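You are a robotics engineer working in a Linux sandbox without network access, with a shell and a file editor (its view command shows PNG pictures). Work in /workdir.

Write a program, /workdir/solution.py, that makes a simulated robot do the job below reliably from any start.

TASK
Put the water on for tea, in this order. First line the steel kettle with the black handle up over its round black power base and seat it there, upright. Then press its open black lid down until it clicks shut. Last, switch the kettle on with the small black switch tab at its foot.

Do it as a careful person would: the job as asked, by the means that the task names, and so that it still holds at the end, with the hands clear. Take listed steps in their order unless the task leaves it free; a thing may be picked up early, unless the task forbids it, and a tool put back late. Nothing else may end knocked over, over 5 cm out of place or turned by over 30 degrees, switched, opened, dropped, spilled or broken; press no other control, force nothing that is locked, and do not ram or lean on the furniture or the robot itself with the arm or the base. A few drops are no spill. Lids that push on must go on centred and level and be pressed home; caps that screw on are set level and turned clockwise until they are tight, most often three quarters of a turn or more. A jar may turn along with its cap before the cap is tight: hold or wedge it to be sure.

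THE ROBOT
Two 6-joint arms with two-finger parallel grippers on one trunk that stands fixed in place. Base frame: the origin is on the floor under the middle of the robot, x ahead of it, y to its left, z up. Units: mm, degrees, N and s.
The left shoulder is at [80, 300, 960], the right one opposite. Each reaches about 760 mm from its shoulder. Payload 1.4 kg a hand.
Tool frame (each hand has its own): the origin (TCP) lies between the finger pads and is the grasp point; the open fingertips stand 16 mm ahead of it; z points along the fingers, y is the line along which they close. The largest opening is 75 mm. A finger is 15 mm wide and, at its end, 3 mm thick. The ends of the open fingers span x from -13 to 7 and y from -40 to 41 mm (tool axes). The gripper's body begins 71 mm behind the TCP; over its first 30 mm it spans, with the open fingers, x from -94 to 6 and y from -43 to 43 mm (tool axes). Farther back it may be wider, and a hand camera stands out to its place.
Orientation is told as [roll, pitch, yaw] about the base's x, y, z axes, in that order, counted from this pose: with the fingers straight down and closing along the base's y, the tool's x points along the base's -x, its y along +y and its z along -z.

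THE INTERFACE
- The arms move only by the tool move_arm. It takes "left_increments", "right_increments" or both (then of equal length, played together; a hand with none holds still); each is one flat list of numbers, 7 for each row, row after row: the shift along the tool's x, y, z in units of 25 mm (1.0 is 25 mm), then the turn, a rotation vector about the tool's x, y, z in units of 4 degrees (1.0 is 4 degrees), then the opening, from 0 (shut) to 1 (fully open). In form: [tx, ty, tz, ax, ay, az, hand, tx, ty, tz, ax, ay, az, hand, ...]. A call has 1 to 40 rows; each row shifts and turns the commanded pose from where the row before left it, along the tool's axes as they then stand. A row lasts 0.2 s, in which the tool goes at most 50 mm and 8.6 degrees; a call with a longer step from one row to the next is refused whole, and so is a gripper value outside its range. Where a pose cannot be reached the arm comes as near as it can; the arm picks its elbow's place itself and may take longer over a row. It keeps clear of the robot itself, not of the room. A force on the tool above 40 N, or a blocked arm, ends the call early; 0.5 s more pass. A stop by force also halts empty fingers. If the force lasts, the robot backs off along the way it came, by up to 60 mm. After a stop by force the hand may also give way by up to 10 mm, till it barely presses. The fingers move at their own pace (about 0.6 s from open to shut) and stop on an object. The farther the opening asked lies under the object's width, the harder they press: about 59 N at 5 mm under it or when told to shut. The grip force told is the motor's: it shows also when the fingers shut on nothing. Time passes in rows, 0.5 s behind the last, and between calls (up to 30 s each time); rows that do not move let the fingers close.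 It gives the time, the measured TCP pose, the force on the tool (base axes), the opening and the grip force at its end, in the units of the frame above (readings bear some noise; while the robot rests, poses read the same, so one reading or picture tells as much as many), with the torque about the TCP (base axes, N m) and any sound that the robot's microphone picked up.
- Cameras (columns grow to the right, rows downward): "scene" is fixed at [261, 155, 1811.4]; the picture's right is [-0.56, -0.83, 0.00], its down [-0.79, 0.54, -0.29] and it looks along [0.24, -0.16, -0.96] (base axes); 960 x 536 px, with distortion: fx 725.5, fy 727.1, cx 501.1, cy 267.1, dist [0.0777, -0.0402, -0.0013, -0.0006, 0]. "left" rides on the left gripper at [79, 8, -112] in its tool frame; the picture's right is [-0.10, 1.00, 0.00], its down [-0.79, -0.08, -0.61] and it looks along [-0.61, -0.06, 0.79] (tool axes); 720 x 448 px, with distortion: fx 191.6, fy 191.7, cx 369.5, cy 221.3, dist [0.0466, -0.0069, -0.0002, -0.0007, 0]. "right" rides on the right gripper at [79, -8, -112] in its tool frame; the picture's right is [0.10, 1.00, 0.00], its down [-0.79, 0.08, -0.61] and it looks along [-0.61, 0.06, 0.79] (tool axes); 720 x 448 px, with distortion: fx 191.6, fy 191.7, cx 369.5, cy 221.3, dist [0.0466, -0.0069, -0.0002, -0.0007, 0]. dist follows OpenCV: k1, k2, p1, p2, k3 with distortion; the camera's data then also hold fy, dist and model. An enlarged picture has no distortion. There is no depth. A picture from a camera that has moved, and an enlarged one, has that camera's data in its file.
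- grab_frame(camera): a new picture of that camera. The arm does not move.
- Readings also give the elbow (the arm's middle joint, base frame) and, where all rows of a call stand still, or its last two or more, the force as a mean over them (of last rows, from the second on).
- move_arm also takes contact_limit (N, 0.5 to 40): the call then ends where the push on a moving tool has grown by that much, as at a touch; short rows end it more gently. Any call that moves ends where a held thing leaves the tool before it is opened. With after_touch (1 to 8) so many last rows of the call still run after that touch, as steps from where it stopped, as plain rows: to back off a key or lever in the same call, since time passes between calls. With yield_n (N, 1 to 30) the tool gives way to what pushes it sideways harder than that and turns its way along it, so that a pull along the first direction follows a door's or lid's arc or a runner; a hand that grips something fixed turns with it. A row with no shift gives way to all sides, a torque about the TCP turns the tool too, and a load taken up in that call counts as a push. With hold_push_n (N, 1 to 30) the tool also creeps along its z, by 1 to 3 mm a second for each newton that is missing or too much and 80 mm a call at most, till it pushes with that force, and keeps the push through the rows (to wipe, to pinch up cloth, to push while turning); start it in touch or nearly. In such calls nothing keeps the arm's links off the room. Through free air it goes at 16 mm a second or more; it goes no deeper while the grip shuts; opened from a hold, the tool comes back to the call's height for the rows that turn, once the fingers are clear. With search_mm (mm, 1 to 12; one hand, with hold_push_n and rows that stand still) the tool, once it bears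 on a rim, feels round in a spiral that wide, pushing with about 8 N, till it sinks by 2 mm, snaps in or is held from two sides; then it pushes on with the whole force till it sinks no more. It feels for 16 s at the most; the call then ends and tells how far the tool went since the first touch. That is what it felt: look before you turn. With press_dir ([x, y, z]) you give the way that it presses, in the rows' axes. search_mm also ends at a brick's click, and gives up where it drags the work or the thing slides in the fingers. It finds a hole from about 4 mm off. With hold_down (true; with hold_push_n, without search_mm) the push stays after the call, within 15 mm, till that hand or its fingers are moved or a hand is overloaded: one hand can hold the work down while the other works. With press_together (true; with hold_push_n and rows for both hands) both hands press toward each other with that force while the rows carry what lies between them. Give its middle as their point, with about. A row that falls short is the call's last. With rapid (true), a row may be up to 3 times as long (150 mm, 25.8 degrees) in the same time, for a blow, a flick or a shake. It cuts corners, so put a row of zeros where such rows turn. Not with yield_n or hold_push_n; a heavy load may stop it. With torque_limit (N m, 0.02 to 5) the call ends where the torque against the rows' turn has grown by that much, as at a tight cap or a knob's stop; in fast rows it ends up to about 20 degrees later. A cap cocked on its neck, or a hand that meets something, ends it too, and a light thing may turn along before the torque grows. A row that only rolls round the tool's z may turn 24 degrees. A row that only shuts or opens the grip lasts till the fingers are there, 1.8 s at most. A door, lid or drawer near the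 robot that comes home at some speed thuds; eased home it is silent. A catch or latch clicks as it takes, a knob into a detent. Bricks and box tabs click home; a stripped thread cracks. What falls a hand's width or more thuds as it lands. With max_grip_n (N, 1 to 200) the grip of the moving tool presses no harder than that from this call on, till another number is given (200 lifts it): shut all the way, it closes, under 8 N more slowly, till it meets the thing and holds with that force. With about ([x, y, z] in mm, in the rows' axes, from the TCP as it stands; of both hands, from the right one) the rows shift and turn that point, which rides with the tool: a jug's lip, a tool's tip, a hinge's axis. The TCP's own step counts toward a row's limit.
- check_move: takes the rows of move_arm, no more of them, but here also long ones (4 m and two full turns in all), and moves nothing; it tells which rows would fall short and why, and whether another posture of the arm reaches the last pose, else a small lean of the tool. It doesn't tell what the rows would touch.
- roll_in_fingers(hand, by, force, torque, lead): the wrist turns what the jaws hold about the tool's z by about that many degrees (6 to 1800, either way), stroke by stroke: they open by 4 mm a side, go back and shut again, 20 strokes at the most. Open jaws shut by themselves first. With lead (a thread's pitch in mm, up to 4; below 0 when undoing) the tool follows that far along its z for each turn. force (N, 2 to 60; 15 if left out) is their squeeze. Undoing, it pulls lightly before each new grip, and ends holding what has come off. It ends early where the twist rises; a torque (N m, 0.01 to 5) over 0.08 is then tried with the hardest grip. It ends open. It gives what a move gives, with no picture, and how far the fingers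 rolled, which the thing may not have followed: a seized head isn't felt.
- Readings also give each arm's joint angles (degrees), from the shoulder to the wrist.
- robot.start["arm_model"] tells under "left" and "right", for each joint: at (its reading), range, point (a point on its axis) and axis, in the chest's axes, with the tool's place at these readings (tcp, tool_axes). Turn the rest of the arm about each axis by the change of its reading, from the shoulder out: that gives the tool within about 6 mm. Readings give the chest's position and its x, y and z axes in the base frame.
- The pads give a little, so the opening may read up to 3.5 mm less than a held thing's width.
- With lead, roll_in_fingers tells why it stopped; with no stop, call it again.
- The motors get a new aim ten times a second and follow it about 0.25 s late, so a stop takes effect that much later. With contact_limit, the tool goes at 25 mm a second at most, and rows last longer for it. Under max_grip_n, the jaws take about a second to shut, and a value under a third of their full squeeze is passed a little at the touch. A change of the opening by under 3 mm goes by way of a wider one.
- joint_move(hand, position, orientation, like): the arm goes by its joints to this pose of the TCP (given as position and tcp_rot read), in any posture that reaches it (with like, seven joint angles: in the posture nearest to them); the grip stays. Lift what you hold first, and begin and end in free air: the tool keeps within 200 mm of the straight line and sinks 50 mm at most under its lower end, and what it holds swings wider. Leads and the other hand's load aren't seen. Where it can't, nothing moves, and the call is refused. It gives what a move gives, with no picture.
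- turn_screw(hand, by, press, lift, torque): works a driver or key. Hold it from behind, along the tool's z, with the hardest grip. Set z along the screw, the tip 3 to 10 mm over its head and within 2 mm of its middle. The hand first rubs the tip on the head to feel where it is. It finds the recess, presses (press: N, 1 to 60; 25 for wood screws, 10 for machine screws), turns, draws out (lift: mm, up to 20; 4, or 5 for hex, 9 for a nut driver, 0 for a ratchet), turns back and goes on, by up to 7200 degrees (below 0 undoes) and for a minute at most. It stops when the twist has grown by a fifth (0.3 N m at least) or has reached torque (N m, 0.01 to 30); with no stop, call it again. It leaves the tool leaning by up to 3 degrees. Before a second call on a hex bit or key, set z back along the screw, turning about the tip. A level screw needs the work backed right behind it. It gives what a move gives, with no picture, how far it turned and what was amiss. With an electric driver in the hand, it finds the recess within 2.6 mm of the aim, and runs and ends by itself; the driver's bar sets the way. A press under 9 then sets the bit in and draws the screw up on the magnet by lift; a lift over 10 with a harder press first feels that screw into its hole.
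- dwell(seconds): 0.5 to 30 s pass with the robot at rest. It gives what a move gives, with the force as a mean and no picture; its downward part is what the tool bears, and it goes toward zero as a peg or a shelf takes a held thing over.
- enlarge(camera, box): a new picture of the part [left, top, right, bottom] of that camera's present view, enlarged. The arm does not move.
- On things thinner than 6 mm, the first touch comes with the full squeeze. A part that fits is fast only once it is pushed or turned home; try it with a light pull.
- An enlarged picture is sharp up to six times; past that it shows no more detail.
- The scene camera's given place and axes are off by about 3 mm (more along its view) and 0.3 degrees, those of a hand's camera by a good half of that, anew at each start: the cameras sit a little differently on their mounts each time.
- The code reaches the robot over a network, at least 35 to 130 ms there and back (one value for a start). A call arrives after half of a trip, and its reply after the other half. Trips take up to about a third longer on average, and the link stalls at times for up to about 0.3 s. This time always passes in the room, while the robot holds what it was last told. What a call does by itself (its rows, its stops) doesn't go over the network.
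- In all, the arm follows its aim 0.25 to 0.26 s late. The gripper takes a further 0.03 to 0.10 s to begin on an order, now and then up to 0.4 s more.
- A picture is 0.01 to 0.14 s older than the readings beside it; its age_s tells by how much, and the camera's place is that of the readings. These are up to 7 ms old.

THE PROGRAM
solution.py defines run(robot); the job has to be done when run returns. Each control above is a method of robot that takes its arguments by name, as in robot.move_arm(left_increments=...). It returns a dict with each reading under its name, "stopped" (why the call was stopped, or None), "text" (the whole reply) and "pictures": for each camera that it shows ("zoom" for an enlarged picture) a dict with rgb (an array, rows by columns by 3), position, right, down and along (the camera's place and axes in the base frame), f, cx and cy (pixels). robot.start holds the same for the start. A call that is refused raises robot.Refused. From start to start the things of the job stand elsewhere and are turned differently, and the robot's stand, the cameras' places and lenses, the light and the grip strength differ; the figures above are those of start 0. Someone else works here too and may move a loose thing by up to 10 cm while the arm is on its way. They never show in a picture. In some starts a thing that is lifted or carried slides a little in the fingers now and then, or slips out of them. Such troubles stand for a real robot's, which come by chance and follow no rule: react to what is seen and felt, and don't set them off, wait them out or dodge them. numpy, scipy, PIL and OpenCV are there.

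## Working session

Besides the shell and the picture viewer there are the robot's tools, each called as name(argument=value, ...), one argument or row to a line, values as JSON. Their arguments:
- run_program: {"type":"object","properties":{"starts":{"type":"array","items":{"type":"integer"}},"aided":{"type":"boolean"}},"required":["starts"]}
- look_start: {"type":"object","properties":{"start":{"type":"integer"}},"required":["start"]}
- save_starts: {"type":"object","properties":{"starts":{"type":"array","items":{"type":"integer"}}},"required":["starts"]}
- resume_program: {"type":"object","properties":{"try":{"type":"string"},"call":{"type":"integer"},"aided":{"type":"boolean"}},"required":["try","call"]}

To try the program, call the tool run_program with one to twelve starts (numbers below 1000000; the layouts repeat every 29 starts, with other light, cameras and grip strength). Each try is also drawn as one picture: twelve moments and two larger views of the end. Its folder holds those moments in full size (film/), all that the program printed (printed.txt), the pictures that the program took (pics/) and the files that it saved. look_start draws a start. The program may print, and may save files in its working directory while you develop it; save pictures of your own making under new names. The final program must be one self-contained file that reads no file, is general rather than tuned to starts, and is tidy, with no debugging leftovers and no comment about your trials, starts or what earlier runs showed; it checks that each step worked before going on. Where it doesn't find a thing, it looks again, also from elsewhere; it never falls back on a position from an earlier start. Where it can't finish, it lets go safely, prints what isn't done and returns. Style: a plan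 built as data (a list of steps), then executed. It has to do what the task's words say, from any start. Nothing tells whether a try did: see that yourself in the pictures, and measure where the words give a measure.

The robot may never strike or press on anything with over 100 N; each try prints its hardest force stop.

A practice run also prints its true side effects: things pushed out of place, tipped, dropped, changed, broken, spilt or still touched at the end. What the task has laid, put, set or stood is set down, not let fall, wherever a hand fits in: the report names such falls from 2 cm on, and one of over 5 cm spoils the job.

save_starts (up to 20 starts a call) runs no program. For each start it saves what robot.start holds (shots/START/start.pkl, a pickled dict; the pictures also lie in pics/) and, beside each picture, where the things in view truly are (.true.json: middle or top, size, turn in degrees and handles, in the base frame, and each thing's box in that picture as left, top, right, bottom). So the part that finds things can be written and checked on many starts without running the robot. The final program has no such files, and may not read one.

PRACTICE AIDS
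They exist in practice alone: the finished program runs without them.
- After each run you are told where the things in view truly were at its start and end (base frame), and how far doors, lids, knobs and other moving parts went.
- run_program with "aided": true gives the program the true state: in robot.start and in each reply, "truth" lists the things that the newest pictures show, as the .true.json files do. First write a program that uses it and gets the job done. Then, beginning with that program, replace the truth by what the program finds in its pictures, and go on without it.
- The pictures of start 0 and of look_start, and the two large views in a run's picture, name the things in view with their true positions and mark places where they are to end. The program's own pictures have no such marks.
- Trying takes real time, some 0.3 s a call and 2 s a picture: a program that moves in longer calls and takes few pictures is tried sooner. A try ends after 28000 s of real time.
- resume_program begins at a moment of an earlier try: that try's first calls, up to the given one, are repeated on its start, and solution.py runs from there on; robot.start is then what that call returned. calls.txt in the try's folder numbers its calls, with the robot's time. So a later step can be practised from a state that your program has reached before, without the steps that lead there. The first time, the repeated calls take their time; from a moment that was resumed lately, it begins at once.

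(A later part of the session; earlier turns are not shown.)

```bash
cd /workdir; ls; ls dev; wc dev/prog.py; sed -n 1,420p dev/prog.py
```

```text
dev
pics
runs
shots
solution.py
start0
view
__pycache__
an1.py
an2.py
an3.py
b1.py
ba.py
cal.pkl
cb.py
clear.py
debug.py
ed.py
fr.py
geo.py
hand.py
lg.py
lg.sh
lib.py
lk.py
mk.sh
model.json
montage.py
mp.py
p1.py
p2.py
prog.py
reach.py
reach2.py
reach3.py
side.py
sm.py
t1.py
t2.py
t3.py
t4.py
t5.py
t6.py
t7.py
tab.py
vision.py
 1010  5675 47224 dev/prog.py
"""Put the water on: seat the kettle on its base, press its lid shut, switch it on.

Lengths are in mm, angles in degrees, forces in N; poses are 4 x 4 matrices. Kettle and base
are found by fitting their outlines to the pictures. The left arm does all the work, guided
by its own camera wherever it is close to something.
"""
from collections import namedtuple
from contextlib import suppress

import cv2
import numpy as np
from scipy.interpolate import splev, splprep
from scipy.spatial.distance import cdist
from scipy.spatial.transform import Rotation

X, Y, Z = np.eye(3)
FINGERS_DOWN = np.diag([-1., 1, -1])
FAST, SLOW, GENTLE = 150., 60., 25.


class Trouble(Exception):
    """Something did not go as the step needs it."""


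class Stopped(Trouble):
    """The arm has met something that does not give way."""


# ---------------------------------------------------------------------------- geometry

def unit(v):
    return v / np.maximum(np.linalg.norm(v, axis=-1, keepdims=True), 1e-9)


def dot(a, b):
    return np.sum(a * b, -1)


def ring(angles):
    a = np.radians(angles)
    return np.stack([np.cos(a), np.sin(a), 0 * a], -1)


def heading(v):
    return np.degrees(np.arctan2(v[1], v[0]))


def turn(vector):
    T = np.eye(4)
    T[:3, :3] = cv2.Rodrigues(np.radians(vector))[0]
    return T


def shift(vector):
    T = np.eye(4)
    T[:3, 3] = vector
    return T


def inverse(T):
    return np.linalg.inv(T)


def apply(T, points):
    return np.asarray(points, float) @ T[:3, :3].T + T[:3, 3]


def difference(A, B):
    """The shift and the turn that lead from pose A to pose B, in their common frame."""
    spin = Rotation.from_matrix(B[:3, :3] @ A[:3, :3].T).as_rotvec(degrees=True)
    return np.r_[B[:3, 3] - A[:3, 3], spin]


def moved(T, change):
    return shift(T[:3, 3] + change[:3]) @ turn(change[3:]) @ shift(-T[:3, 3]) @ T


def apart(A, B):
    """Distance and angle between two poses."""
    return np.linalg.norm(difference(A, B).reshape(2, 3), axis=1)


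def path(A, B, step, angle):
    """Poses that lead from A to B in equal steps of at most that length and angle."""
    count = max(1, int(np.ceil(max(apart(A, B) / [step, angle]))))
    return [moved(A, difference(A, B) * (i + 1) / count) for i in range(count)]


def upright(position, yaw=0.):
    return shift(position) @ turn(yaw * Z)


def tilt(T):
    return np.degrees(np.arccos(min(T[2, 2], 1.)))


def pointing(towards, dip, roll):
    """A tool that points towards a heading, so far under the level, rolled about itself."""
    return turn(towards * Z) @ turn((dip + 90.) * Y) @ turn(roll * Z)


# ---------------------------------------------------------------------------- shapes
# The kettle's frame lies under the middle of its foot, with x towards the handle.

COUNTER_HEIGHT = 760.
BASE_RADIUS, BASE_HEIGHT, SEAT_HEIGHT = 90.3, 23., 16.5
KETTLE_WEIGHT, KETTLE_MIDDLE = 11., np.array([5., 0, 80])
BODY_HEIGHTS, BODY_RADII = (22, 80, 135, 190), (78.3, 73.4, 67.4, 61.7)
BAND_HEIGHT, MOUTH_HEIGHT, MOUTH_RADIUS, SPOUT_LENGTH = 16.3, 195.7, 55.6, 20.
GAUGE_SIDES = (-112., -92.)
HANDLE_KNOTS = ((60, 178.6), (85, 180.7), (107.2, 177.8), (119.5, 160), (123.6, 120),
                (126, 80), (120.3, 54.6), (100, 42.7), (76, 36.2))
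HANDLE_RADIUS = 11.1
HINGE, LID_OPEN, LID_MIDDLE, LID_RADIUS, LID_LENGTH = np.array([61.6, 0, 199]), 82., 62.4, 58.2, 105.
KNOB = np.array([77., 0, 24])
TAB = turn(-60. * Z) @ shift([112., 0, 26])
TAB_SIZE = np.array([28., 25, 5])
FINGERTIP = 16 * Z


def body_radius(height):
    return np.interp(height, BODY_HEIGHTS, BODY_RADII)


def handle_line(count):
    """Points and tangents along the middle of the handle."""
    curve = splprep(np.transpose(HANDLE_KNOTS), s=0)[0]
    along = np.linspace(0, 1, count)
    (x, z), (dx, dz) = splev(along, curve), splev(along, curve, der=1)
    return np.stack([x, 0 * x, z], -1), unit(np.stack([dx, 0 * x, dz], -1))


HANDLE, HANDLE_TANGENTS = handle_line(40)


def lid_frame(angle):
    """At the hinge; x runs along the lid and z out of its top."""
    return shift(HINGE) @ turn(angle * Y) @ turn(180. * Z)


def box(low, high):
    return np.stack(np.meshgrid(*zip(low, high)), -1).reshape(-1, 3).astype(float)


def rod(start, end, radius):
    return np.vstack([box(p - radius, p + radius) for p in (start, end)])


def kettle_parts(lid):
    """Convex parts of the kettle."""
    around = ring(np.arange(0, 360, 15))
    return [np.vstack([around * BODY_RADII[0], around * BODY_RADII[-1] + MOUTH_HEIGHT * Z]),
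            apply(lid_frame(lid), around * LID_RADIUS + LID_MIDDLE * X),
            apply(TAB, box([-35, -13, -6], [14, 13, 0])),
            *(rod(a, b, HANDLE_RADIUS) for a, b in zip(HANDLE[::3], HANDLE[3::3]))]


def hand_parts(gap):
    """Convex parts of a hand in its tool frame."""
    finger = np.array([(4, 0, 17), (-9, 0, 17), (4, 3, 17), (-9, 3, 17), (8, 0, -52),
                       (8, 25, -44), (-60, 0, -45), (-60, 25, -44)]) + gap / 2 * Y
    slide = box([-94, -10, -66], [8, gap / 2 + 24, -46])
    return [finger, finger * [1, -1, 1], slide, slide * [1, -1, 1],
            box([-94, -44, -90], [8, 44, -58]), box([-80, -34, -130], [-10, 34, -80])]


CAMERA_STALK = rod(np.array([-10., 0, -120]), np.array([84., 0, -112]), 14)


STEEL, BLACK, GLOSSY = range(3)


def edges(points, along, outward, surface, keep=True):
    """Rows of an outline: a point, the edge's direction, its outer side, the surface inside."""
    rows = np.column_stack([*np.broadcast_arrays(points, along, outward), np.full(len(points), surface)])
    return rows[np.broadcast_to(keep, len(rows))]


def body_edges(eye):
    heights = np.linspace(26, 176, 16)
    radii, slope = body_radius(heights), -.1
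    cosine = (radii + slope * (eye[2] - heights)) / np.hypot(*eye[:2])
    rows = []
    for side in (1, -1):
        out = ring(heading(eye) + side * np.degrees(np.arccos(np.clip(cosine, -1, 1))))
        plain = (abs(cosine) < .85) & ((heights < 150) | (out[:, 0] > -.8))
        rows.append(edges(out * radii[:, None] + np.outer(heights, Z), Z + slope * out, out, STEEL, plain))

    angles = np.arange(2.5, 360, 5)
    out = ring(angles)
    band = out * BODY_RADII[0] + BAND_HEIGHT * Z
    sight = unit(eye - band)
    facing = dot(sight, out - slope * Z)
    rows.append(edges(band, ring(angles + 90), out * sight[:, 2:] - np.outer(facing, Z), STEEL, facing > .04))

    spout = SPOUT_LENGTH * np.exp(-((angles - 180) / 17.3) ** 2)
    mouth = out * (MOUTH_RADIUS + spout)[:, None] + MOUTH_HEIGHT * Z
    along = unit(np.roll(mouth, -1, 0) - np.roll(mouth, 1, 0))
    rows.append(edges(mouth, along, np.cross(along, Z), BLACK, unit(eye - MOUTH_HEIGHT * Z)[2] > .6))

    heights = np.linspace(40, 130, 8)
    for angle, side in zip(GAUGE_SIDES, (-90, 90)):
        out = ring(angle)
        gauge = np.outer(body_radius(heights), out) + np.outer(heights, Z)
        rows.append(edges(gauge, Z + slope * out, ring(angle + side), BLACK, dot(unit(eye - gauge), out - slope * Z) > .25))
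    return np.vstack(rows)


def handle_and_tab_edges(eye):
    sight = unit(eye - HANDLE)
    across = unit(np.cross(HANDLE_TANGENTS, sight))
    rows = []
    for out in (across, -across):
        points = HANDLE + HANDLE_RADIUS * out
        free = np.hypot(points[:, 0], points[:, 1]) > body_radius(points[:, 2]) + 4
        rows.append(edges(points, HANDLE_TANGENTS, out, BLACK, free & (abs(dot(HANDLE_TANGENTS, sight)) < .96)))
    for out, along in ((X, Y), (Y, X), (-Y, X)):
        points = (out + np.outer(np.linspace(-.65, .65, 4), along)) * TAB_SIZE / 2
        if dot(apply(inverse(TAB), eye) - points[0], out) > 0:
            points -= TAB_SIZE * Z
        rows.append(edges(apply(TAB, points), TAB[:3, :3] @ along, TAB[:3, :3] @ out, BLACK))
    return np.vstack(rows)


def lid_edges(eye, angle):
    lid = lid_frame(angle)
    eye = apply(inverse(lid), eye)
    angles = np.arange(0, 360, 10)
    out = ring(angles)
    points = out * LID_RADIUS + LID_MIDDLE * X
    sight = unit(eye - points)
    points[:, 2] = np.where((dot(sight, out) > 0) == (eye[2] > 0), -1.6, 2.)
    rim = edges(points, ring(angles + 90), out, BLACK,
                (points[:, 0] > 6) & (points[:, 0] < LID_LENGTH - 3) & (abs(sight[:, 2]) > .4))
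    points = np.outer(np.linspace(-24, 24, 6), Y) + [LID_LENGTH, 0, 2]
    rows = np.vstack([rim, edges(points, Y, X, BLACK, unit(eye - points)[:, 2] > .4)])
    return np.hstack([apply(lid, rows[:, :3]), rows[:, 3:6] @ lid[:3, :3].T, rows[:, 6:9] @ lid[:3, :3].T, rows[:, 9:]])


def behind_body(points, eye, lid):
    """Which of the points the kettle's body hides from the eye, or its lid if an angle is given."""
    ray = points[:, None] + unit(eye - points)[:, None] * np.arange(8, 260, 9)[:, None]
    hit = (np.hypot(ray[..., 0], ray[..., 1]) < body_radius(ray[..., 2]) - 1.5) & (abs(ray[..., 2] - 96.5) < 96.5)
    if lid is not None:
        ray = apply(inverse(lid_frame(lid)), ray)
        hit |= (np.hypot(ray[..., 0] - LID_MIDDLE, ray[..., 1]) < LID_RADIUS + 4) & (abs(ray[..., 2] - 3.5) < 12.5)
    return hit.any(1)


def behind_balls(points, eye, centres, radius, nearest):
    offsets = centres - points[:, None]
    depth = dot(offsets, unit(eye - points)[:, None])
    return ((depth > nearest) & (dot(offsets, offsets) - depth ** 2 < radius ** 2)).any(1)


def kettle_outline(eye, lid):
    """The edges that show from an eye given in the kettle's frame."""
    body, fittings, cover = body_edges(eye), handle_and_tab_edges(eye), lid_edges(eye, lid)
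    balls = np.vstack([HANDLE, apply(TAB, np.outer([-28, -14, 0], X) - 4 * Z)])
    return np.vstack([
        body[~behind_body(body[:, :3], eye, lid) & ~behind_balls(body[:, :3], eye, balls, 16, -5)],
        fittings[~behind_body(fittings[:, :3], eye, lid) & ~behind_balls(fittings[:, :3], eye, HANDLE, 10, 6)],
        cover[~behind_body(cover[:, :3], eye, None) & ~behind_balls(cover[:, :3], eye, balls, 16, -5)]])


def base_outline(eye):
    """The base's lower edge on the near side and its upper edge on the far side."""
    angles = np.arange(0, 360, 4)
    out = ring(angles)
    far = dot(eye - BASE_RADIUS * out, out) < 0
    return edges(BASE_RADIUS * out + np.outer(np.where(far, BASE_HEIGHT, 2.), Z), ring(angles + 90), out, GLOSSY)


# ---------------------------------------------------------------------------- pictures

Fit = namedtuple('Fit', 'pose count share')


class View:
    """A picture with its camera, and a mask of what hides things in it."""

    def __init__(self, picture):
        u, _, v = np.linalg.svd(np.transpose([picture['right'], picture['down'], picture['along']]))
        self.axes, self.eye = u @ v, np.array(picture['position'], float)
        self.focal = np.array([picture['f'], picture.get('fy', picture['f'])])
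        self.centre = np.array([picture['cx'], picture['cy']])
        self.distortion = picture.get('dist', np.zeros(5))
        self.rgb = np.asarray(picture['rgb'], np.float32)
        low, high = self.rgb.min(2), self.rgb.max(2)
        self.layers = cv2.GaussianBlur(np.dstack([low, high, 1.4 * high - low]), (0, 0), .8)
        self.darkness = .6 * np.median(high)
        self.free = np.zeros(low.shape, np.uint8)
        self.free[3:-3, 3:-3] = 1

    def pixels(self, points):
        p = (points - self.eye) @ self.axes
        depth = np.maximum(p[..., 2], 1.)
        x, y = p[..., 0] / depth, p[..., 1] / depth
        k1, k2, p1, p2, k3 = self.distortion
        r = np.minimum(x * x + y * y, 6.)
        gain = 1 + r * (k1 + r * (k2 + r * k3))
        bent = [x * gain + 2 * p1 * x * y + p2 * (r + 2 * x * x), y * gain + p1 * (r + 2 * y * y) + 2 * p2 * x * y]
        return np.stack(bent, -1) * self.focal + self.centre

    def scale(self, point):
        """Pixels to a mm at that point."""
        return self.focal[0] / max((point - self.eye) @ self.axes[:, 2], 50.)

    def hide(self, parts, margin):
        """Masks convex parts, widened by a margin in mm."""
        for points in parts:
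            hull = cv2.convexHull(np.clip(self.pixels(points), -3000, 3000).astype(np.int32))
            cv2.fillConvexPoly(self.free, hull, 0)
            cv2.polylines(self.free, [hull], True, 0, 1 + int(2 * margin * self.scale(points.mean(0))))

    @staticmethod
    def sample(layer, pixels):
        return cv2.remap(layer, pixels.astype(np.float32), None, cv2.INTER_LINEAR)

    def shade(self, pixels, surface):
        """Steel is told by its paleness, black by its darkness, glossy black also by its lack of colour."""
        return np.choose(surface.astype(int), np.moveaxis(self.sample(self.layers, pixels), -1, 0))

    def scores(self, outline, pose, offsets, width):
        """How well the outline's contrasts show, with the thing shifted by each of the offsets."""
        rows = outline(apply(inverse(pose), self.eye))
        points, surface = apply(pose, rows[:, :3]), rows[:, 9]
        across = unit(np.cross(rows[:, 3:6] @ pose[:3, :3].T, self.eye - points))
        across *= width * np.sign(dot(across, rows[:, 6:9] @ pose[:3, :3].T))[:, None]
        inner, outer = (self.pixels(p + offsets[:, None]) for p in (points - across, points + across))
        shown = self.sample(self.free, inner) * self.sample(self.free, outer)
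        inner, outer = self.shade(inner, surface), self.shade(outer, surface)
        contrast = np.where(surface == STEEL, inner - outer, outer - inner) / (inner + outer + 30)
        return np.mean(np.clip(contrast, -.2, .35) * shown, 1)

    def best_edges(self, pixels, normals, surface, reach):
        """For each point, the offset along its normal to the likeliest edge, and that edge's contrast."""
        steps = np.arange(-reach - 2, reach + 2.1, .5)
        profile = self.shade(pixels[:, None] + normals[:, None] * steps[:, None], surface[:, None])
        rise = (profile[:, 6:] - profile[:, :-6]) * np.where(surface == STEEL, -1, 1)[:, None]
        contrast, steps = rise / ((profile[:, 6:] + profile[:, :-6]) / 2 + 25), steps[3:-3]
        peak = (rise[:, 1:-1] >= rise[:, 2:]) & (rise[:, 1:-1] > rise[:, :-2])
        merit = peak * np.clip(contrast[:, 1:-1], 0, .6) * np.exp(-.5 * (steps[1:-1] / (.8 * reach)) ** 2)
        row, best = np.arange(len(pixels)), merit.argmax(1) + 1
        before, at, after = (rise[row, best + i] for i in (-1, 0, 1))
        offsets = steps[best] + .25 * np.clip((before - after) / np.minimum(before - 2 * at + after, -1e-6), -1, 1)
        shown = self.sample(self.free, (pixels + normals * offsets[:, None])[None])[0]
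        return offsets, contrast[row, best] * (merit.max(1) > 0) * shown

    def fit(self, outline, pose, prior, spread, reaches=(10, 8, 6, 4, 3, 3)):
        """Draws the outline onto the picture's edges; spread tells how far to trust the prior pose."""
        trust = np.asarray(spread, float) ** -2
        for reach in reaches:
            rows = outline(apply(inverse(pose), self.eye))
            rows = rows[self.sample(self.free, self.pixels(apply(pose, rows[:, :3]))[None])[0] > 0]
            if len(rows) < 8:
                return Fit(pose, 0, 0.)
            points = apply(pose, rows[:, :3])
            pixels = self.pixels(points)
            along, outward = (self.pixels(points + rows[:, i:i + 3] @ pose[:3, :3].T) - pixels for i in (3, 6))
            normals = unit(along[:, ::-1] * [1, -1])
            normals *= np.where(dot(normals, outward) < 0, -1, 1)[:, None]
            offsets, contrast = self.best_edges(pixels, normals, rows[:, 9], reach)

            motions = [X, Y, Z] + [np.cross(np.radians(axis), points - pose[:3, 3]) for axis in (X, Y, Z)]
            slopes = np.stack([dot(self.pixels(points + .1 * m) - pixels, normals) / .1 for m in motions], 1)
            worth = np.clip((contrast - .08) / .3, 0, 1) / max(reach / 3, 1) ** 2
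            change = np.zeros(6)
            for width in np.maximum(reach / np.array([1, 2, 4, 4]), .8):
                weights = worth / (1 + ((offsets - slopes @ change) / width) ** 2) ** 2
                change = np.linalg.solve(slopes.T @ (slopes * weights[:, None]) + np.diag(trust),
                                         slopes.T @ (weights * offsets) + trust * difference(pose, prior))
            pose = moved(pose, change)
        matched = (contrast > .12) & (abs(offsets - slopes @ change) < 1.5)
        lightest = self.sample(self.layers[..., 1], pixels[:, None] + normals[:, None] * np.c_[-2:3]).max(1)
        black_on_black = (rows[:, 9] == BLACK) & (lightest < self.darkness) & ~matched
        return Fit(pose, int(matched.sum()), matched.sum() / max(np.sum(~black_on_black), 1))

    def search(self, outline, poses, offsets, width, spread, tries):
        """Fits the outline from the first pose, and from the most promising of all poses and offsets."""
        starts = []
        for pose in poses:
            scores = self.scores(outline, pose, offsets, width)
            starts.append((scores.max(), shift(offsets[scores.argmax()]) @ pose))
        starts.sort(key=lambda start: -start[0])
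        fits = [self.fit(outline, pose, pose, spread) for _, pose in [(0, poses[0])] + starts[:tries]]
        return max(fits, key=lambda fit: fit.count * fit.share)


def lattice(extent, step):
    """Offsets that fill a box of these half sizes."""
    axes = [step * np.arange(-(e // step), e // step + 1) for e in extent]
    return np.stack(np.meshgrid(*axes), -1).reshape(-1, 3).astype(float)


# ---------------------------------------------------------------------------- the arms

class Linkage:
    """The kinematics of one arm."""

    def __init__(self, start, hand):
        model, chest = start['arm_model'][hand], shift(start['chest position'])
        chest[:3, :3] = np.transpose(start['chest axes'])
        self.used = np.ptp(model['range'], axis=1) > 0
        self.rest, limits, points, axes = (np.array(model[k])[self.used] for k in ('at', 'range', 'point', 'axis'))
        self.low, self.high = limits.T
        self.points, self.axes = apply(chest, points), unit(axes @ chest[:3, :3].T)
        self.tool = chest @ shift(model['tcp'])
        self.tool[:3, :3] = Rotation.from_matrix(chest[:3, :3] @ np.transpose(model['tool_axes'])).as_matrix()

    def chain(self, joints):
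        """The tool's pose, and a point and the direction of each joint's axis."""
        T, points, axes = np.eye(4), [], []
        for point, axis, angle in zip(self.points, self.axes, joints - self.rest):
            points.append(apply(T, point))
            axes.append(T[:3, :3] @ axis)
            T = T @ shift(point) @ turn(axis * angle) @ shift(-point)
        return T @ self.tool, np.array(points), np.array(axes)

    def solve(self, pose, joints):
```

```bash
cd /workdir; sed -n 420,1010p dev/prog.py
```

```text
    def solve(self, pose, joints):
        """The joint angles that come nearest to a pose from the given ones, and what they miss it by."""
        lever = 200.
        for _ in range(60):
            tool, points, axes = self.chain(joints)
            miss = difference(tool, pose) * np.repeat([1, np.radians(lever)], 3)
            if np.linalg.norm(miss) < .05:
                break
            slopes = np.vstack([np.cross(axes, tool[:3, 3] - points).T, lever * axes.T])
            step = np.degrees(np.linalg.solve(slopes.T @ slopes + 100 * np.eye(6), slopes.T @ miss))
            joints = np.clip(joints + step * min(1, 20 / abs(step).max()), self.low, self.high)
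        return joints, np.linalg.norm(miss)

    def links(self, joints):
        """Convex parts around the arm from its shoulder to its wrist."""
        points = self.chain(joints)[1]
        return [rod(points[i], points[i + 1], radius) for i, radius in ((1, 50), (2, 42), (3, 36), (4, 36))]


class Arm:
    """Drives an arm so that the sag and the friction of its soft joints are made up for."""

    STIFFNESS = np.radians([80e3, 80e3, 80e3, 10e3, 10e3, 10e3])
    FRICTION = np.array([.15, .62, .42, .3, .2, .25])
    LOAD_FRICTION = np.array([.08, .08, .08, .01, .01, .01])
    UNLOADED = (np.zeros(3), np.zeros(3))

    def __init__(self, robot, hand):
        self.robot, self.hand, self.linkage = robot, hand, Linkage(robot.start, hand)
        self.clicks, self.opening, self.load, self.bias = 0, 1., self.UNLOADED, np.zeros(6)
        self.read(robot.start)
        self.command = self.pose

    def read(self, reply):
        self.gap = reply[self.hand + '_finger_gap']
        self.pose = shift(reply[self.hand + '_position'])
        self.pose[:3, :3] = Rotation.from_euler('xyz', reply[self.hand + '_tcp_rot'], True).as_matrix() @ FINGERS_DOWN
        angles = np.array(reply[self.hand + '_joint angles'])[self.linkage.used]
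        self.joints = self.linkage.solve(self.pose, angles)[0]
        self.clicks += any(line.startswith('heard') and 'click' in line for line in reply['text'].splitlines())

    def parts(self, joints=None, tool=None):
        """Convex parts of arm and hand, as they stand or at other joint angles."""
        joints = self.joints if joints is None else joints
        tool = self.linkage.chain(joints)[0] if tool is None else tool
        return self.linkage.links(joints) + [apply(tool, part) for part in hand_parts(self.gap) + [CAMERA_STALK]]

    def sag(self, joints, load):
        """How far the command must lead each joint to bear a load: a force, and its point in the tool."""
        tool, points, axes = self.linkage.chain(joints)
        return -np.cross(axes, apply(tool, load[1]) - points) @ load[0] / self.STIFFNESS

    def leeway(self, pose, load=UNLOADED):
        """The least room that any joint has left at this pose; below zero where it is out of reach."""
        joints, miss = min((self.linkage.solve(pose, seed) for seed in (self.joints, self.linkage.rest)),
                           key=lambda solution: round(solution[1]))
        both = np.array([joints, joints + self.sag(joints, load)])
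        return min((both - self.linkage.low).min(), (self.linkage.high - both).min()) if miss < 1 else -miss

    def finish(self, reply):
        self.read(reply)
        if reply['stopped']:
            self.command = self.pose
            raise Stopped(reply['stopped'])

    def send_rows(self, rows):
        for first in range(0, len(rows), 40):
            increments = [float(x) for row in rows[first:first + 40] for x in (*row, self.opening)]
            self.finish(self.robot.move_arm(**{self.hand + '_increments': increments}))

    def send_line(self, command, speed):
        poses = [self.command] + path(self.command, command, min(speed * .2, 45), min(speed * .05, 8))
        self.command = command
        self.send_rows([difference(np.eye(4), inverse(a) @ b) / np.repeat([25, 4], 3) for a, b in zip(poses, poses[1:])])

    def send_joints(self, command, joints):
        like = np.zeros(len(self.linkage.used))
        like[self.linkage.used] = joints
        angles = Rotation.from_matrix(command[:3, :3] @ FINGERS_DOWN).as_euler('xyz', True)
        try:
            reply = self.robot.joint_move(hand=self.hand, position=command[:3, 3].tolist(),
                                          orientation=angles.tolist(), like=like.tolist())
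        except self.robot.Refused:
            self.send_line(command, SLOW)
        else:
            self.command = command
            self.finish(reply)

    def drive(self, goal, speed=None, touching=False):
        """Goes to joint angles: in a straight line if a speed (mm/s) is given, else by the joints."""
        before, sag = self.joints, self.sag(goal, self.load)
        friction = self.FRICTION + self.LOAD_FRICTION * abs(sag)
        aim = goal + sag + self.bias + friction * np.clip((goal - before) / .3, -1, 1)
        aim = np.clip(aim, self.linkage.low + .5, self.linkage.high - .5)
        command = self.linkage.chain(aim)[0]
        if speed:
            self.send_line(command, speed)
        else:
            self.send_joints(command, aim)
        if not touching:
            sliding = np.clip((self.joints - before) / .3, -1, 1)
            lag = aim - self.joints - self.sag(self.joints, self.load) - friction * sliding
            slack = friction * (1 - abs(sliding))
            self.bias = np.clip(self.bias + .5 * (np.clip(self.bias, lag - slack, lag + slack) - self.bias), -6, 6)

    def sweep(self, goal):
        """Goes a long way by the joints, in stages."""
        stages = int(abs(goal - self.joints).max() // 30) + 1
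        for joints in np.linspace(self.joints, goal, stages + 1)[1:]:
            self.drive(joints)

    def go(self, pose, speed=None, touching=False):
        self.drive(self.linkage.solve(pose, self.joints)[0], speed, touching)

    def go_exactly(self, pose, speed):
        for _ in range(3):
            self.go(pose, speed)
            if (apart(self.pose, pose) < [1.5, .7]).all():
                break

    def relax(self):
        """Stops bearing or pressing anything."""
        self.load, self.bias = self.UNLOADED, np.zeros(6)
        with suppress(Stopped):
            self.go(self.pose, SLOW, touching=True)

    def set_opening(self, opening):
        self.opening = opening
        self.send_rows([np.zeros(6)] * 5)


# ---------------------------------------------------------------------------- the job

def grasp(skew, roll):
    """Fingers above and below the handle's top bar, so that the kettle cannot swing in them.

    They come in skew to the bar, which keeps them off the open lid, and rolled about it, which
    leaves the wrist the room that it needs to bear the weight.
    """
    return shift([97., 0, 180]) @ turn(-roll * X) @ pointing(180. - skew, 0, -90.)


def fingertip(place, direction):
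    return shift(place) @ direction @ shift(-FINGERTIP)


GRASPS = [grasp(45, 15), grasp(42, 22), grasp(40, 30), grasp(35, 36), grasp(54, 10)]
LID_FINGERS = [pointing(towards, dip, -90.) for dip in (30, 24, 17) for towards in (165, 150)]
TAB_FINGERS = [pointing(185, dip, 0.) for dip in (55, 48, 42)]
GRASP_OPENING, STAND_OFF, CARRY_HEIGHT = .75, 95., 38.
HANDLE_FROM_ARM = 226.
WORK_AREA = lattice([220, 330, 0], 110) + [600, 50, 0]


class Job:
    """What is known of kettle and base, and the moves of which the plan is made."""

    def __init__(self, robot):
        self.robot, self.arm, self.idle_arm = robot, Arm(robot, 'left'), Arm(robot, 'right')
        self.counter, self.lid = COUNTER_HEIGHT, LID_OPEN
        self.kettle = self.base = None  # in the room, as the scene camera has them
        self.near = None  # the kettle as the hand's camera and the arm's readings have it
        self.grasp = self.grip = self.picked_from = None  # grip: the hand in the held kettle's frame
        self.misses = 0  # looks in a row that did not show the base under the kettle
        self.close_by = False

    # -- looking

    def outline(self, eye):
        return kettle_outline(eye, self.lid)

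    def hand_view(self):
        view = View(self.robot.grab_frame(camera=self.arm.hand)['pictures'][self.arm.hand])
        view.hide([apply(self.arm.pose, part) for part in hand_parts(self.arm.gap)], 1.5)
        return view

    def scene_view(self, around=None):
        """The scene camera's picture, whole or enlarged about some points, with the arms masked."""
        if around is None:
            view = View(self.robot.grab_frame(camera='scene')['pictures']['scene'])
        else:
            whole = View(self.robot.start['pictures']['scene'])
            pixels = np.clip(whole.pixels(around), 0, whole.free.shape[::-1])
            frame = [int(x) for x in (*pixels.min(0), *pixels.max(0))]
            view = View(self.robot.enlarge(camera='scene', box=frame)['pictures']['zoom'])
        held = self.grip is not None
        view.hide(self.arm.parts(tool=self.kettle @ self.grip if held else None), 4 if held else 12)
        view.hide(self.idle_arm.parts(), 12)
        return view

    def spot_kettle(self, view, slack):
        spread = [30, 30, 8 * slack, 3 * slack, 3 * slack, 15]
        if self.kettle is not None:
            found = view.fit(self.outline, self.kettle, self.kettle, spread)
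            if found.count > 45 and found.share > .75:
                return found.pose
        poses = [upright(place + self.counter * Z, yaw) for place in WORK_AREA for yaw in range(0, 360, 12)]
        found = view.search(self.outline, poses, lattice([50, 50, 0], 10), 6 * slack, spread, 8)
        return found.pose if found.count > 45 and found.share > .65 else None

    def spot_base(self, view, places):
        poses = [upright([x, y, self.counter]) for x, y, _ in places]
        found = view.search(base_outline, poses, lattice([56, 56, 0], 7), 6, [30, 30, .1, .01, .01, .01], 5)
        inside = view.pixels(apply(found.pose, ring(np.arange(0, 360, 20)) * 50 + SEAT_HEIGHT * Z))[None]
        light = view.sample(view.layers[..., 1], inside)[view.sample(view.free, inside) > 0]
        dark = len(light) > 3 and np.median(light) < view.darkness
        return found.pose if found.count > 24 and found.share > .45 and dark else None

    def look_out(self, yaw):
        """Holds the hand high and near the shoulder, where it hides nothing and sees the counter."""
        place = self.arm.linkage.points[1] + 330 * ring(yaw) + 230 * Z
        self.swing(shift(place) @ pointing(yaw, 30, 0.), 100)

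    def survey(self):
        """Finds kettle and base with the scene camera; failing that, from elsewhere and with the hand's."""
        kettle = base = None
        for yaw, camera in ((None, 'scene'), (-50, 'scene'), (10, 'scene'), (-25, 'hand'), (-50, 'hand')):
            if yaw is not None:
                self.look_out(yaw)
            view = self.scene_view() if camera == 'scene' else self.hand_view()
            if kettle is None:
                kettle = self.spot_kettle(view, 1 if camera == 'scene' else 2)
                if kettle is not None and self.kettle is None:
                    self.counter = kettle[2, 3]
            if kettle is not None:
                self.kettle = kettle
                view.hide([apply(kettle, part) for part in kettle_parts(self.lid)], 4)
                base = self.spot_base(view, WORK_AREA)
                if base is None and self.base is not None and self.gap_to_base() < BASE_RADIUS:
                    base = self.base
            if base is not None:
                self.base = base
                return
        raise Trouble('the kettle was not found' if kettle is None else 'the base was not found')

    def look_close(self, doubt=10):
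        """Finds the kettle with the hand's camera, within about that many mm of where it is expected."""
        view = self.hand_view()
        about_eye = [shift(view.eye) @ turn(5 * axis) @ shift(-view.eye) for axis in (X, Y, Z, -X, -Y, -Z)]
        for turns, extent in (([], doubt), (about_eye, max(doubt, 35))):
            poses = [self.near] + [T @ self.near for T in turns]
            found = view.search(self.outline, poses, lattice([extent] * 3, 5), 4, [20, 20, 20, 4, 4, 4], 4)
            if found.count > 40 and found.share > .62:
                self.near = found.pose
                view.hide([apply(self.near, part) for part in kettle_parts(self.lid)], 2)
                return view
        raise Trouble('the hand does not see the kettle where it was')

    def look_under(self, view):
        """Places the base relative to the kettle, from a hand's view in which the kettle was just found."""
        to_hand = self.near @ inverse(self.kettle)
        expected = to_hand @ upright([*self.base[:2, 3], self.counter])
        for extent, count, share in ((20, 16, .55), (110, 26, .7)):
            found = view.search(base_outline, [expected], lattice([extent, extent, 0], 4), 4,
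                                [20, 20, 3, 1, 1, .01], 1)
            if found.count >= count and found.share > share:
                self.base = inverse(to_hand) @ found.pose
                return True
        return False

    def look_over(self):
        """Finds the kettle with the scene camera, and the base too unless the kettle hides it."""
        view = self.scene_view(np.vstack([apply(self.kettle, box([-100, -120, 0], [140, 100, 300])),
                                          self.base[:3, 3] + box([-150, -150, 0], [150, 150, 0])]))
        found = view.search(self.outline, [self.kettle], lattice([12, 12, 0], 4), 4, [15, 15, 8, 3, 3, 4], 1)
        if found.count > 35 and found.share > .6:
            self.kettle = found.pose
        if self.gap_to_base() > 110 or self.misses > 1:
            view.hide([apply(self.kettle, part) for part in kettle_parts(self.lid)], 4)
            base = self.spot_base(view, self.base[:3, 3] + lattice([110, 110, 0], 110))
            self.base = self.base if base is None else base

    def gap_to_base(self):
        return np.linalg.norm(self.kettle[:2, 3] - self.base[:2, 3])

    # -- moving the empty hand

    def make_room(self):
        """Turns the idle arm out to its side, away from the counter and from the working hand."""
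        self.idle_arm.sweep(self.idle_arm.linkage.rest - [28, 0, 0, 0, 0, 0])

    def clearance(self, joints):
        """How far arm and hand stay from the kettle and the counter at these joint angles."""
        points = np.vstack([(part[:, None] + part).reshape(-1, 3) / 2 for part in self.arm.parts(joints)[1:]])
        if self.kettle is None:
            return points[:, 2].min() - self.counter - HINGE[2] - LID_LENGTH
        local = apply(inverse(self.kettle), points)
        beside, above = np.hypot(local[:, 0], local[:, 1]) - BODY_RADII[0], local[:, 2] - HINGE[2] - KNOB[2]
        return min(np.hypot(np.maximum(beside, 0), np.maximum(above, 0)).min(),
                   cdist(local, np.vstack([HANDLE, TAB[:3, 3]])).min() - 15,
                   cdist(local, [apply(lid_frame(self.lid), LID_MIDDLE * X)]).min() - LID_RADIUS,
                   2 * (points[:, 2].min() - self.counter))

    def swing_over(self, pose, room):
        """Goes over to a pose with the shoulder raised till there is that much room; gives the joints there."""
        start, goal = self.arm.joints, self.arm.linkage.solve(pose, self.arm.joints)[0]
        for lift in range(0, 70, 8):
            rise = np.array([0, -lift, 0, 0, 0, 0])
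            if all(self.clearance(start + rise + t * (goal - start)) > room for t in np.linspace(.1, .9, 12)):
                break
        if lift:
            self.arm.sweep(start + rise)
        self.arm.sweep(goal + rise)
        return goal

    def swing(self, pose, room):
        self.arm.sweep(self.swing_over(pose, room))

    def choose(self, options, leeway):
        """The first option that leaves the joints ample room, or else the roomiest."""
        rooms = [min(leeway(option), 12) for option in options]
        if max(rooms) < 0:
            raise Trouble('the kettle is out of reach')
        return options[int(np.argmax(rooms))]

    def close_in(self, target, tolerance, speed):
        """Brings the hand to a pose in the kettle's frame, by sight."""
        self.close_by = True
        for _ in range(5):
            self.arm.go_exactly(self.near @ target, speed)
            self.look_close()
            if (apart(self.arm.pose, self.near @ target) < [tolerance, tolerance]).all():
                return
        if (apart(self.arm.pose, self.near @ target) > [2 * tolerance, 2 * tolerance]).any():
            raise Trouble('the hand does not get to its place')

    def press(self, target, forces):
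        """Pushes the fingertips down at a pose in the kettle's frame, ever harder till it clicks or holds."""
        clicks = self.arm.clicks
        with suppress(Stopped):
            for force in forces:
                self.arm.load = (force * Z, FINGERTIP)
                self.arm.go(self.near @ target, GENTLE if force == 0 else SLOW, touching=True)
                if self.arm.clicks > clicks:
                    break
        self.arm.load = Arm.UNLOADED
        self.arm.go(self.near @ shift(35 * Z) @ target, SLOW)

    def back_off(self):
        if self.close_by:
            self.arm.go(self.arm.pose @ shift(-STAND_OFF * Z), FAST)
        self.close_by = False

    # -- seating the kettle

    def over_base(self, height):
        """The kettle at a height over its base, turned so that handle and tab are easy to reach."""
        yaw = heading(self.base[:3, 3] - self.arm.linkage.points[0]) + HANDLE_FROM_ARM
        return self.base @ upright(height * Z, yaw - heading(self.base[:3, 0]))

    def grasp_leeway(self, option):
        load = (-KETTLE_WEIGHT * Z, apply(inverse(option), KETTLE_MIDDLE))
        start, end = self.kettle @ option, self.over_base(SEAT_HEIGHT) @ option
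        return min(*(self.arm.leeway(pose @ shift(-STAND_OFF * Z)) + 4 for pose in (start, end)),
                   *(self.arm.leeway(pose, load) for pose in [start] + path(start, end, 130, 40)))

    def approach_handle(self):
        self.survey()
        for _ in range(4):
            planned_for = self.kettle
            self.grasp = self.choose(GRASPS, self.grasp_leeway)
            joints = self.swing_over(self.kettle @ self.grasp @ shift(-STAND_OFF * Z), 100)
            self.survey()
            if (apart(planned_for, self.kettle) < [12, 6]).all():
                self.arm.sweep(joints)
                return
        raise Trouble('the kettle does not stay in its place')

    def take_handle(self):
        self.arm.set_opening(GRASP_OPENING)
        self.near = self.kettle
        self.look_close(35)
        for distance, tolerance, speed in ((55, 5, FAST), (20, 3.5, SLOW), (0, 2.2, GENTLE)):
            self.close_in(self.grasp @ shift(-distance * Z), tolerance, speed)
        self.arm.set_opening(0.)
        if not 1.6 * HANDLE_RADIUS < self.arm.gap < 3 * HANDLE_RADIUS:
            raise Trouble('the fingers have not got the handle')
        self.look_close()
        self.grip, self.picked_from = inverse(self.near) @ self.arm.pose, self.kettle

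    def bear(self, share):
        self.arm.load = (-share * KETTLE_WEIGHT * Z, apply(inverse(self.grip), KETTLE_MIDDLE))

    def shift_kettle(self, goal, touching=False):
        """One short move of the held kettle, with its pose kept up by the arm's readings."""
        before, hand = self.arm.pose, self.kettle @ self.grip
        try:
            self.arm.go(moved(before, difference(hand, goal @ self.grip)), touching=touching)
        finally:
            self.kettle = moved(hand, difference(before, self.arm.pose)) @ inverse(self.grip)
        if self.arm.gap < HANDLE_RADIUS:
            raise Trouble('the kettle has slipped out of the fingers')

    def watch(self):
        """Looks at the held kettle with both cameras; tells whether the hand sees the base under it."""
        self.near = self.arm.pose @ inverse(self.grip)
        view = self.look_close()
        grip = inverse(self.near) @ self.arm.pose
        self.kettle, self.grip = self.kettle @ self.grip @ inverse(grip), grip
        self.look_over()
        if (apart(self.grip, self.grasp) > [16, 14]).any():
            raise Trouble('the kettle has slid in the fingers')
        sees_base = self.gap_to_base() < 50 and self.look_under(view)
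        self.misses = self.misses + 1 if self.gap_to_base() < 25 and not sees_base else 0
        if self.misses > 4:
            raise Trouble('the base is not under the kettle')
        return sees_base

    def lift_kettle(self):
        for share in (.4, .8):
            self.bear(share)
            self.shift_kettle(self.picked_from, touching=True)
        self.bear(1.)
        self.shift_kettle(shift(22 * Z) @ self.picked_from, touching=True)

    def carry_kettle(self):
        """Carries the kettle over and brings it down in stages, as long as it is seen to be lined up."""
        tries_when_low = 0
        for _ in range(60):
            sees_base = self.watch()
            gap, seat = self.gap_to_base(), inverse(self.over_base(SEAT_HEIGHT)) @ self.kettle
            low = seat[2, 3] < 14
            tries_when_low += low
            if sees_base and low and gap < 2 + .4 * tries_when_low and tilt(seat) < 2.5:
                return
            if gap < 8 and self.misses < 2:
                self.shift_kettle(self.over_base(SEAT_HEIGHT + 9 if sees_base else CARRY_HEIGHT))
                continue
            lowest = self.kettle[2, 3] - BODY_RADII[0] * np.sin(np.radians(tilt(self.kettle)))
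            clear = gap < 16 or lowest > self.counter + BASE_HEIGHT + 5
            step = path(self.kettle, self.over_base(CARRY_HEIGHT), 36, 12)[0] if clear else self.kettle
            if gap > 36 or not clear:
                step = upright([*step[:2, 3], self.counter + CARRY_HEIGHT], heading(step[:3, 0]))
            self.shift_kettle(step)
        raise Trouble('the kettle does not get over its base')

    def lower_kettle(self):
        self.set_down(self.over_base(SEAT_HEIGHT))

    def set_down(self, place):
        """Lowers the kettle onto a place, hands its weight over, and opens the fingers."""
        for pose in path(self.kettle, shift(-3 * Z) @ place, 8, 4):
            self.shift_kettle(pose, touching=pose[2, 3] < place[2, 3] + 5)
        bias = self.arm.bias
        for share in (.7, .35, 0.):
            self.bear(share)
            self.arm.bias = share * bias
            self.shift_kettle(shift(-2 * Z) @ place, touching=True)
        self.release()

    def release(self):
        self.arm.relax()
        self.arm.set_opening(GRASP_OPENING)
        self.near, self.grip = self.arm.pose @ inverse(self.grip), None

    def leave_handle(self):
        self.look_close()
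        for distance, speed in ((35, SLOW), (STAND_OFF, FAST)):
            self.arm.go(self.near @ self.grasp @ shift(-distance * Z), speed)
        self.close_by = False

    def is_seated(self):
        """A kettle that stands level and near the middle of the base is down in its recess."""
        if self.near is None or self.gap_to_base() > 25:
            return False
        view = self.look_close(20)
        self.look_over()
        if tilt(self.kettle) > 1.6 or abs(self.kettle[2, 3] - self.counter - SEAT_HEIGHT) > 9:
            return False
        self.kettle = upright([*self.kettle[:2, 3], self.counter + SEAT_HEIGHT], heading(self.kettle[:3, 0]))
        return self.look_under(view) and self.gap_to_base() < 7.5

    # -- lid and switch

    def shut_lid(self):
        knob = apply(lid_frame(0.), KNOB)
        arc = [apply(lid_frame(LID_OPEN), KNOB) + 40 * X] + [apply(lid_frame(a), KNOB) - 6 * X + 6 * Z for a in (55, 35, 18)]
        fingers = self.choose(LID_FINGERS, lambda option: min(
            self.arm.leeway(self.near @ fingertip(place, option)) for place in (arc[0], knob - 20 * X)))
        self.arm.set_opening(0.)
        self.swing(self.near @ fingertip(arc[0] + 40 * X + 15 * Z, fingers), 25)
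        self.look_at_lid()
        self.close_in(fingertip(arc[0], fingers), 4, SLOW)
        clicks = self.arm.clicks
        for place in arc[1:]:
            self.arm.go(self.near @ fingertip(place, fingers), SLOW)
        self.press(fingertip(knob - 8 * X - 4 * Z, fingers), (0, 3) if self.arm.clicks > clicks else (0, 3, 6, 9))
        self.arm.go(self.near @ fingertip(arc[0] + 20 * Z, fingers), FAST)
        self.close_by = False

    def look_at_lid(self):
        """Finds the kettle and tells by its outline whether the lid is up or down."""
        view = self.hand_view()
        fits = {lid: view.search(lambda eye: kettle_outline(eye, lid), [self.near], lattice([30] * 3, 5), 4,
                                 [20, 20, 20, 4, 4, 4], 1) for lid in (0., LID_OPEN)}
        best = max(fits.values(), key=lambda fit: fit.count * fit.share)
        if best.count < 40 or best.share < .55:
            raise Trouble('the hand does not see the kettle where it was')
        self.near = best.pose
        open_score = view.scores(lambda eye: lid_edges(eye, LID_OPEN), self.near, lattice([4] * 3, 2), 4).max()
        self.lid = LID_OPEN if open_score > .2 else 0.

    def lid_is_shut(self):
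        self.look_at_lid()
        return self.lid == 0

    def press_tab(self):
        fingers = self.choose(TAB_FINGERS, lambda option: self.arm.leeway(self.near @ TAB @ fingertip(-12 * Z, option)))
        self.swing(self.near @ TAB @ fingertip([55, 0, 95], fingers), 30)
        self.look_close(35)
        self.close_in(TAB @ fingertip([10, 0, 35], fingers), 5, FAST)
        self.close_in(TAB @ fingertip([3, 0, 12], fingers), 3, SLOW)
        self.press(TAB @ fingertip([3, 0, -11], fingers), (0, 2, 4, 7))

    def lamp_is_lit(self):
        """The tab has a blue lamp that shines while the kettle heats."""
        view = self.look_close()
        patch = view.pixels(apply(self.near @ TAB, lattice([12, 12, 0], 1) - [5, 0, 6]))
        red, _, blue = view.sample(view.rgb, patch[None])[0].T
        return np.sum((blue > 110) & (blue > 1.35 * red)) > 10

    def clear_away(self):
        self.back_off()
        self.arm.drive(self.arm.joints + [0, -15, 0, 0, 0, 0])

    # -- after trouble

    def put_aside(self):
        """Sets the held kettle down where it surely stands: on the base, beside it, or where it came from."""
        if self.gap_to_base() < 8 and not self.misses:
            place = self.over_base(SEAT_HEIGHT)
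        elif self.gap_to_base() > 2 * BASE_RADIUS:
            place = upright([*self.kettle[:2, 3], self.counter], heading(self.kettle[:3, 0]))
        else:
            place = self.picked_from
        for pose in path(self.kettle, shift((self.kettle[2, 3] - place[2, 3]) * Z) @ place, 36, 12):
            self.shift_kettle(pose)
        self.set_down(place)

    def let_go(self):
        """Sets down what the hand still holds, and takes the hand away from the kettle."""
        if self.grip is not None and self.arm.gap > HANDLE_RADIUS:
            with suppress(Trouble):
                self.put_aside()
        if self.grip is not None:
            self.release()
        self.arm.relax()
        if self.arm.gap > HANDLE_RADIUS:
            self.arm.set_opening(GRASP_OPENING)
        self.back_off()


# ---------------------------------------------------------------------------- the plan

Step = namedtuple('Step', 'aim moves check attempts')

PLAN = [
    Step('seat the kettle on its base',
         [Job.make_room, Job.approach_handle, Job.take_handle, Job.lift_kettle, Job.carry_kettle, Job.lower_kettle, Job.leave_handle],
         Job.is_seated, 6),
    Step('press the lid shut', [Job.shut_lid], Job.lid_is_shut, 3),
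    Step('switch the kettle on', [Job.press_tab], Job.lamp_is_lit, 3),
]


def carry_out(job, step):
    for _ in range(step.attempts):
        try:
            for move in step.moves:
                move(job)
        except Trouble as trouble:
            print(f'While trying to {step.aim}: {trouble}.')
            with suppress(Trouble):
                job.let_go()
        if job.grip is not None:
            return False
        with suppress(Trouble):
            if step.check(job):
                return True
            job.back_off()
    return False


def run(robot):
    job = Job(robot)
    for number, step in enumerate(PLAN):
        if not carry_out(job, step):
            print('Not done: ' + '; '.join(left.aim for left in PLAN[number:]) + '.')
            return
    job.clear_away()
    print('The kettle is on its base, shut and switched on.')
```

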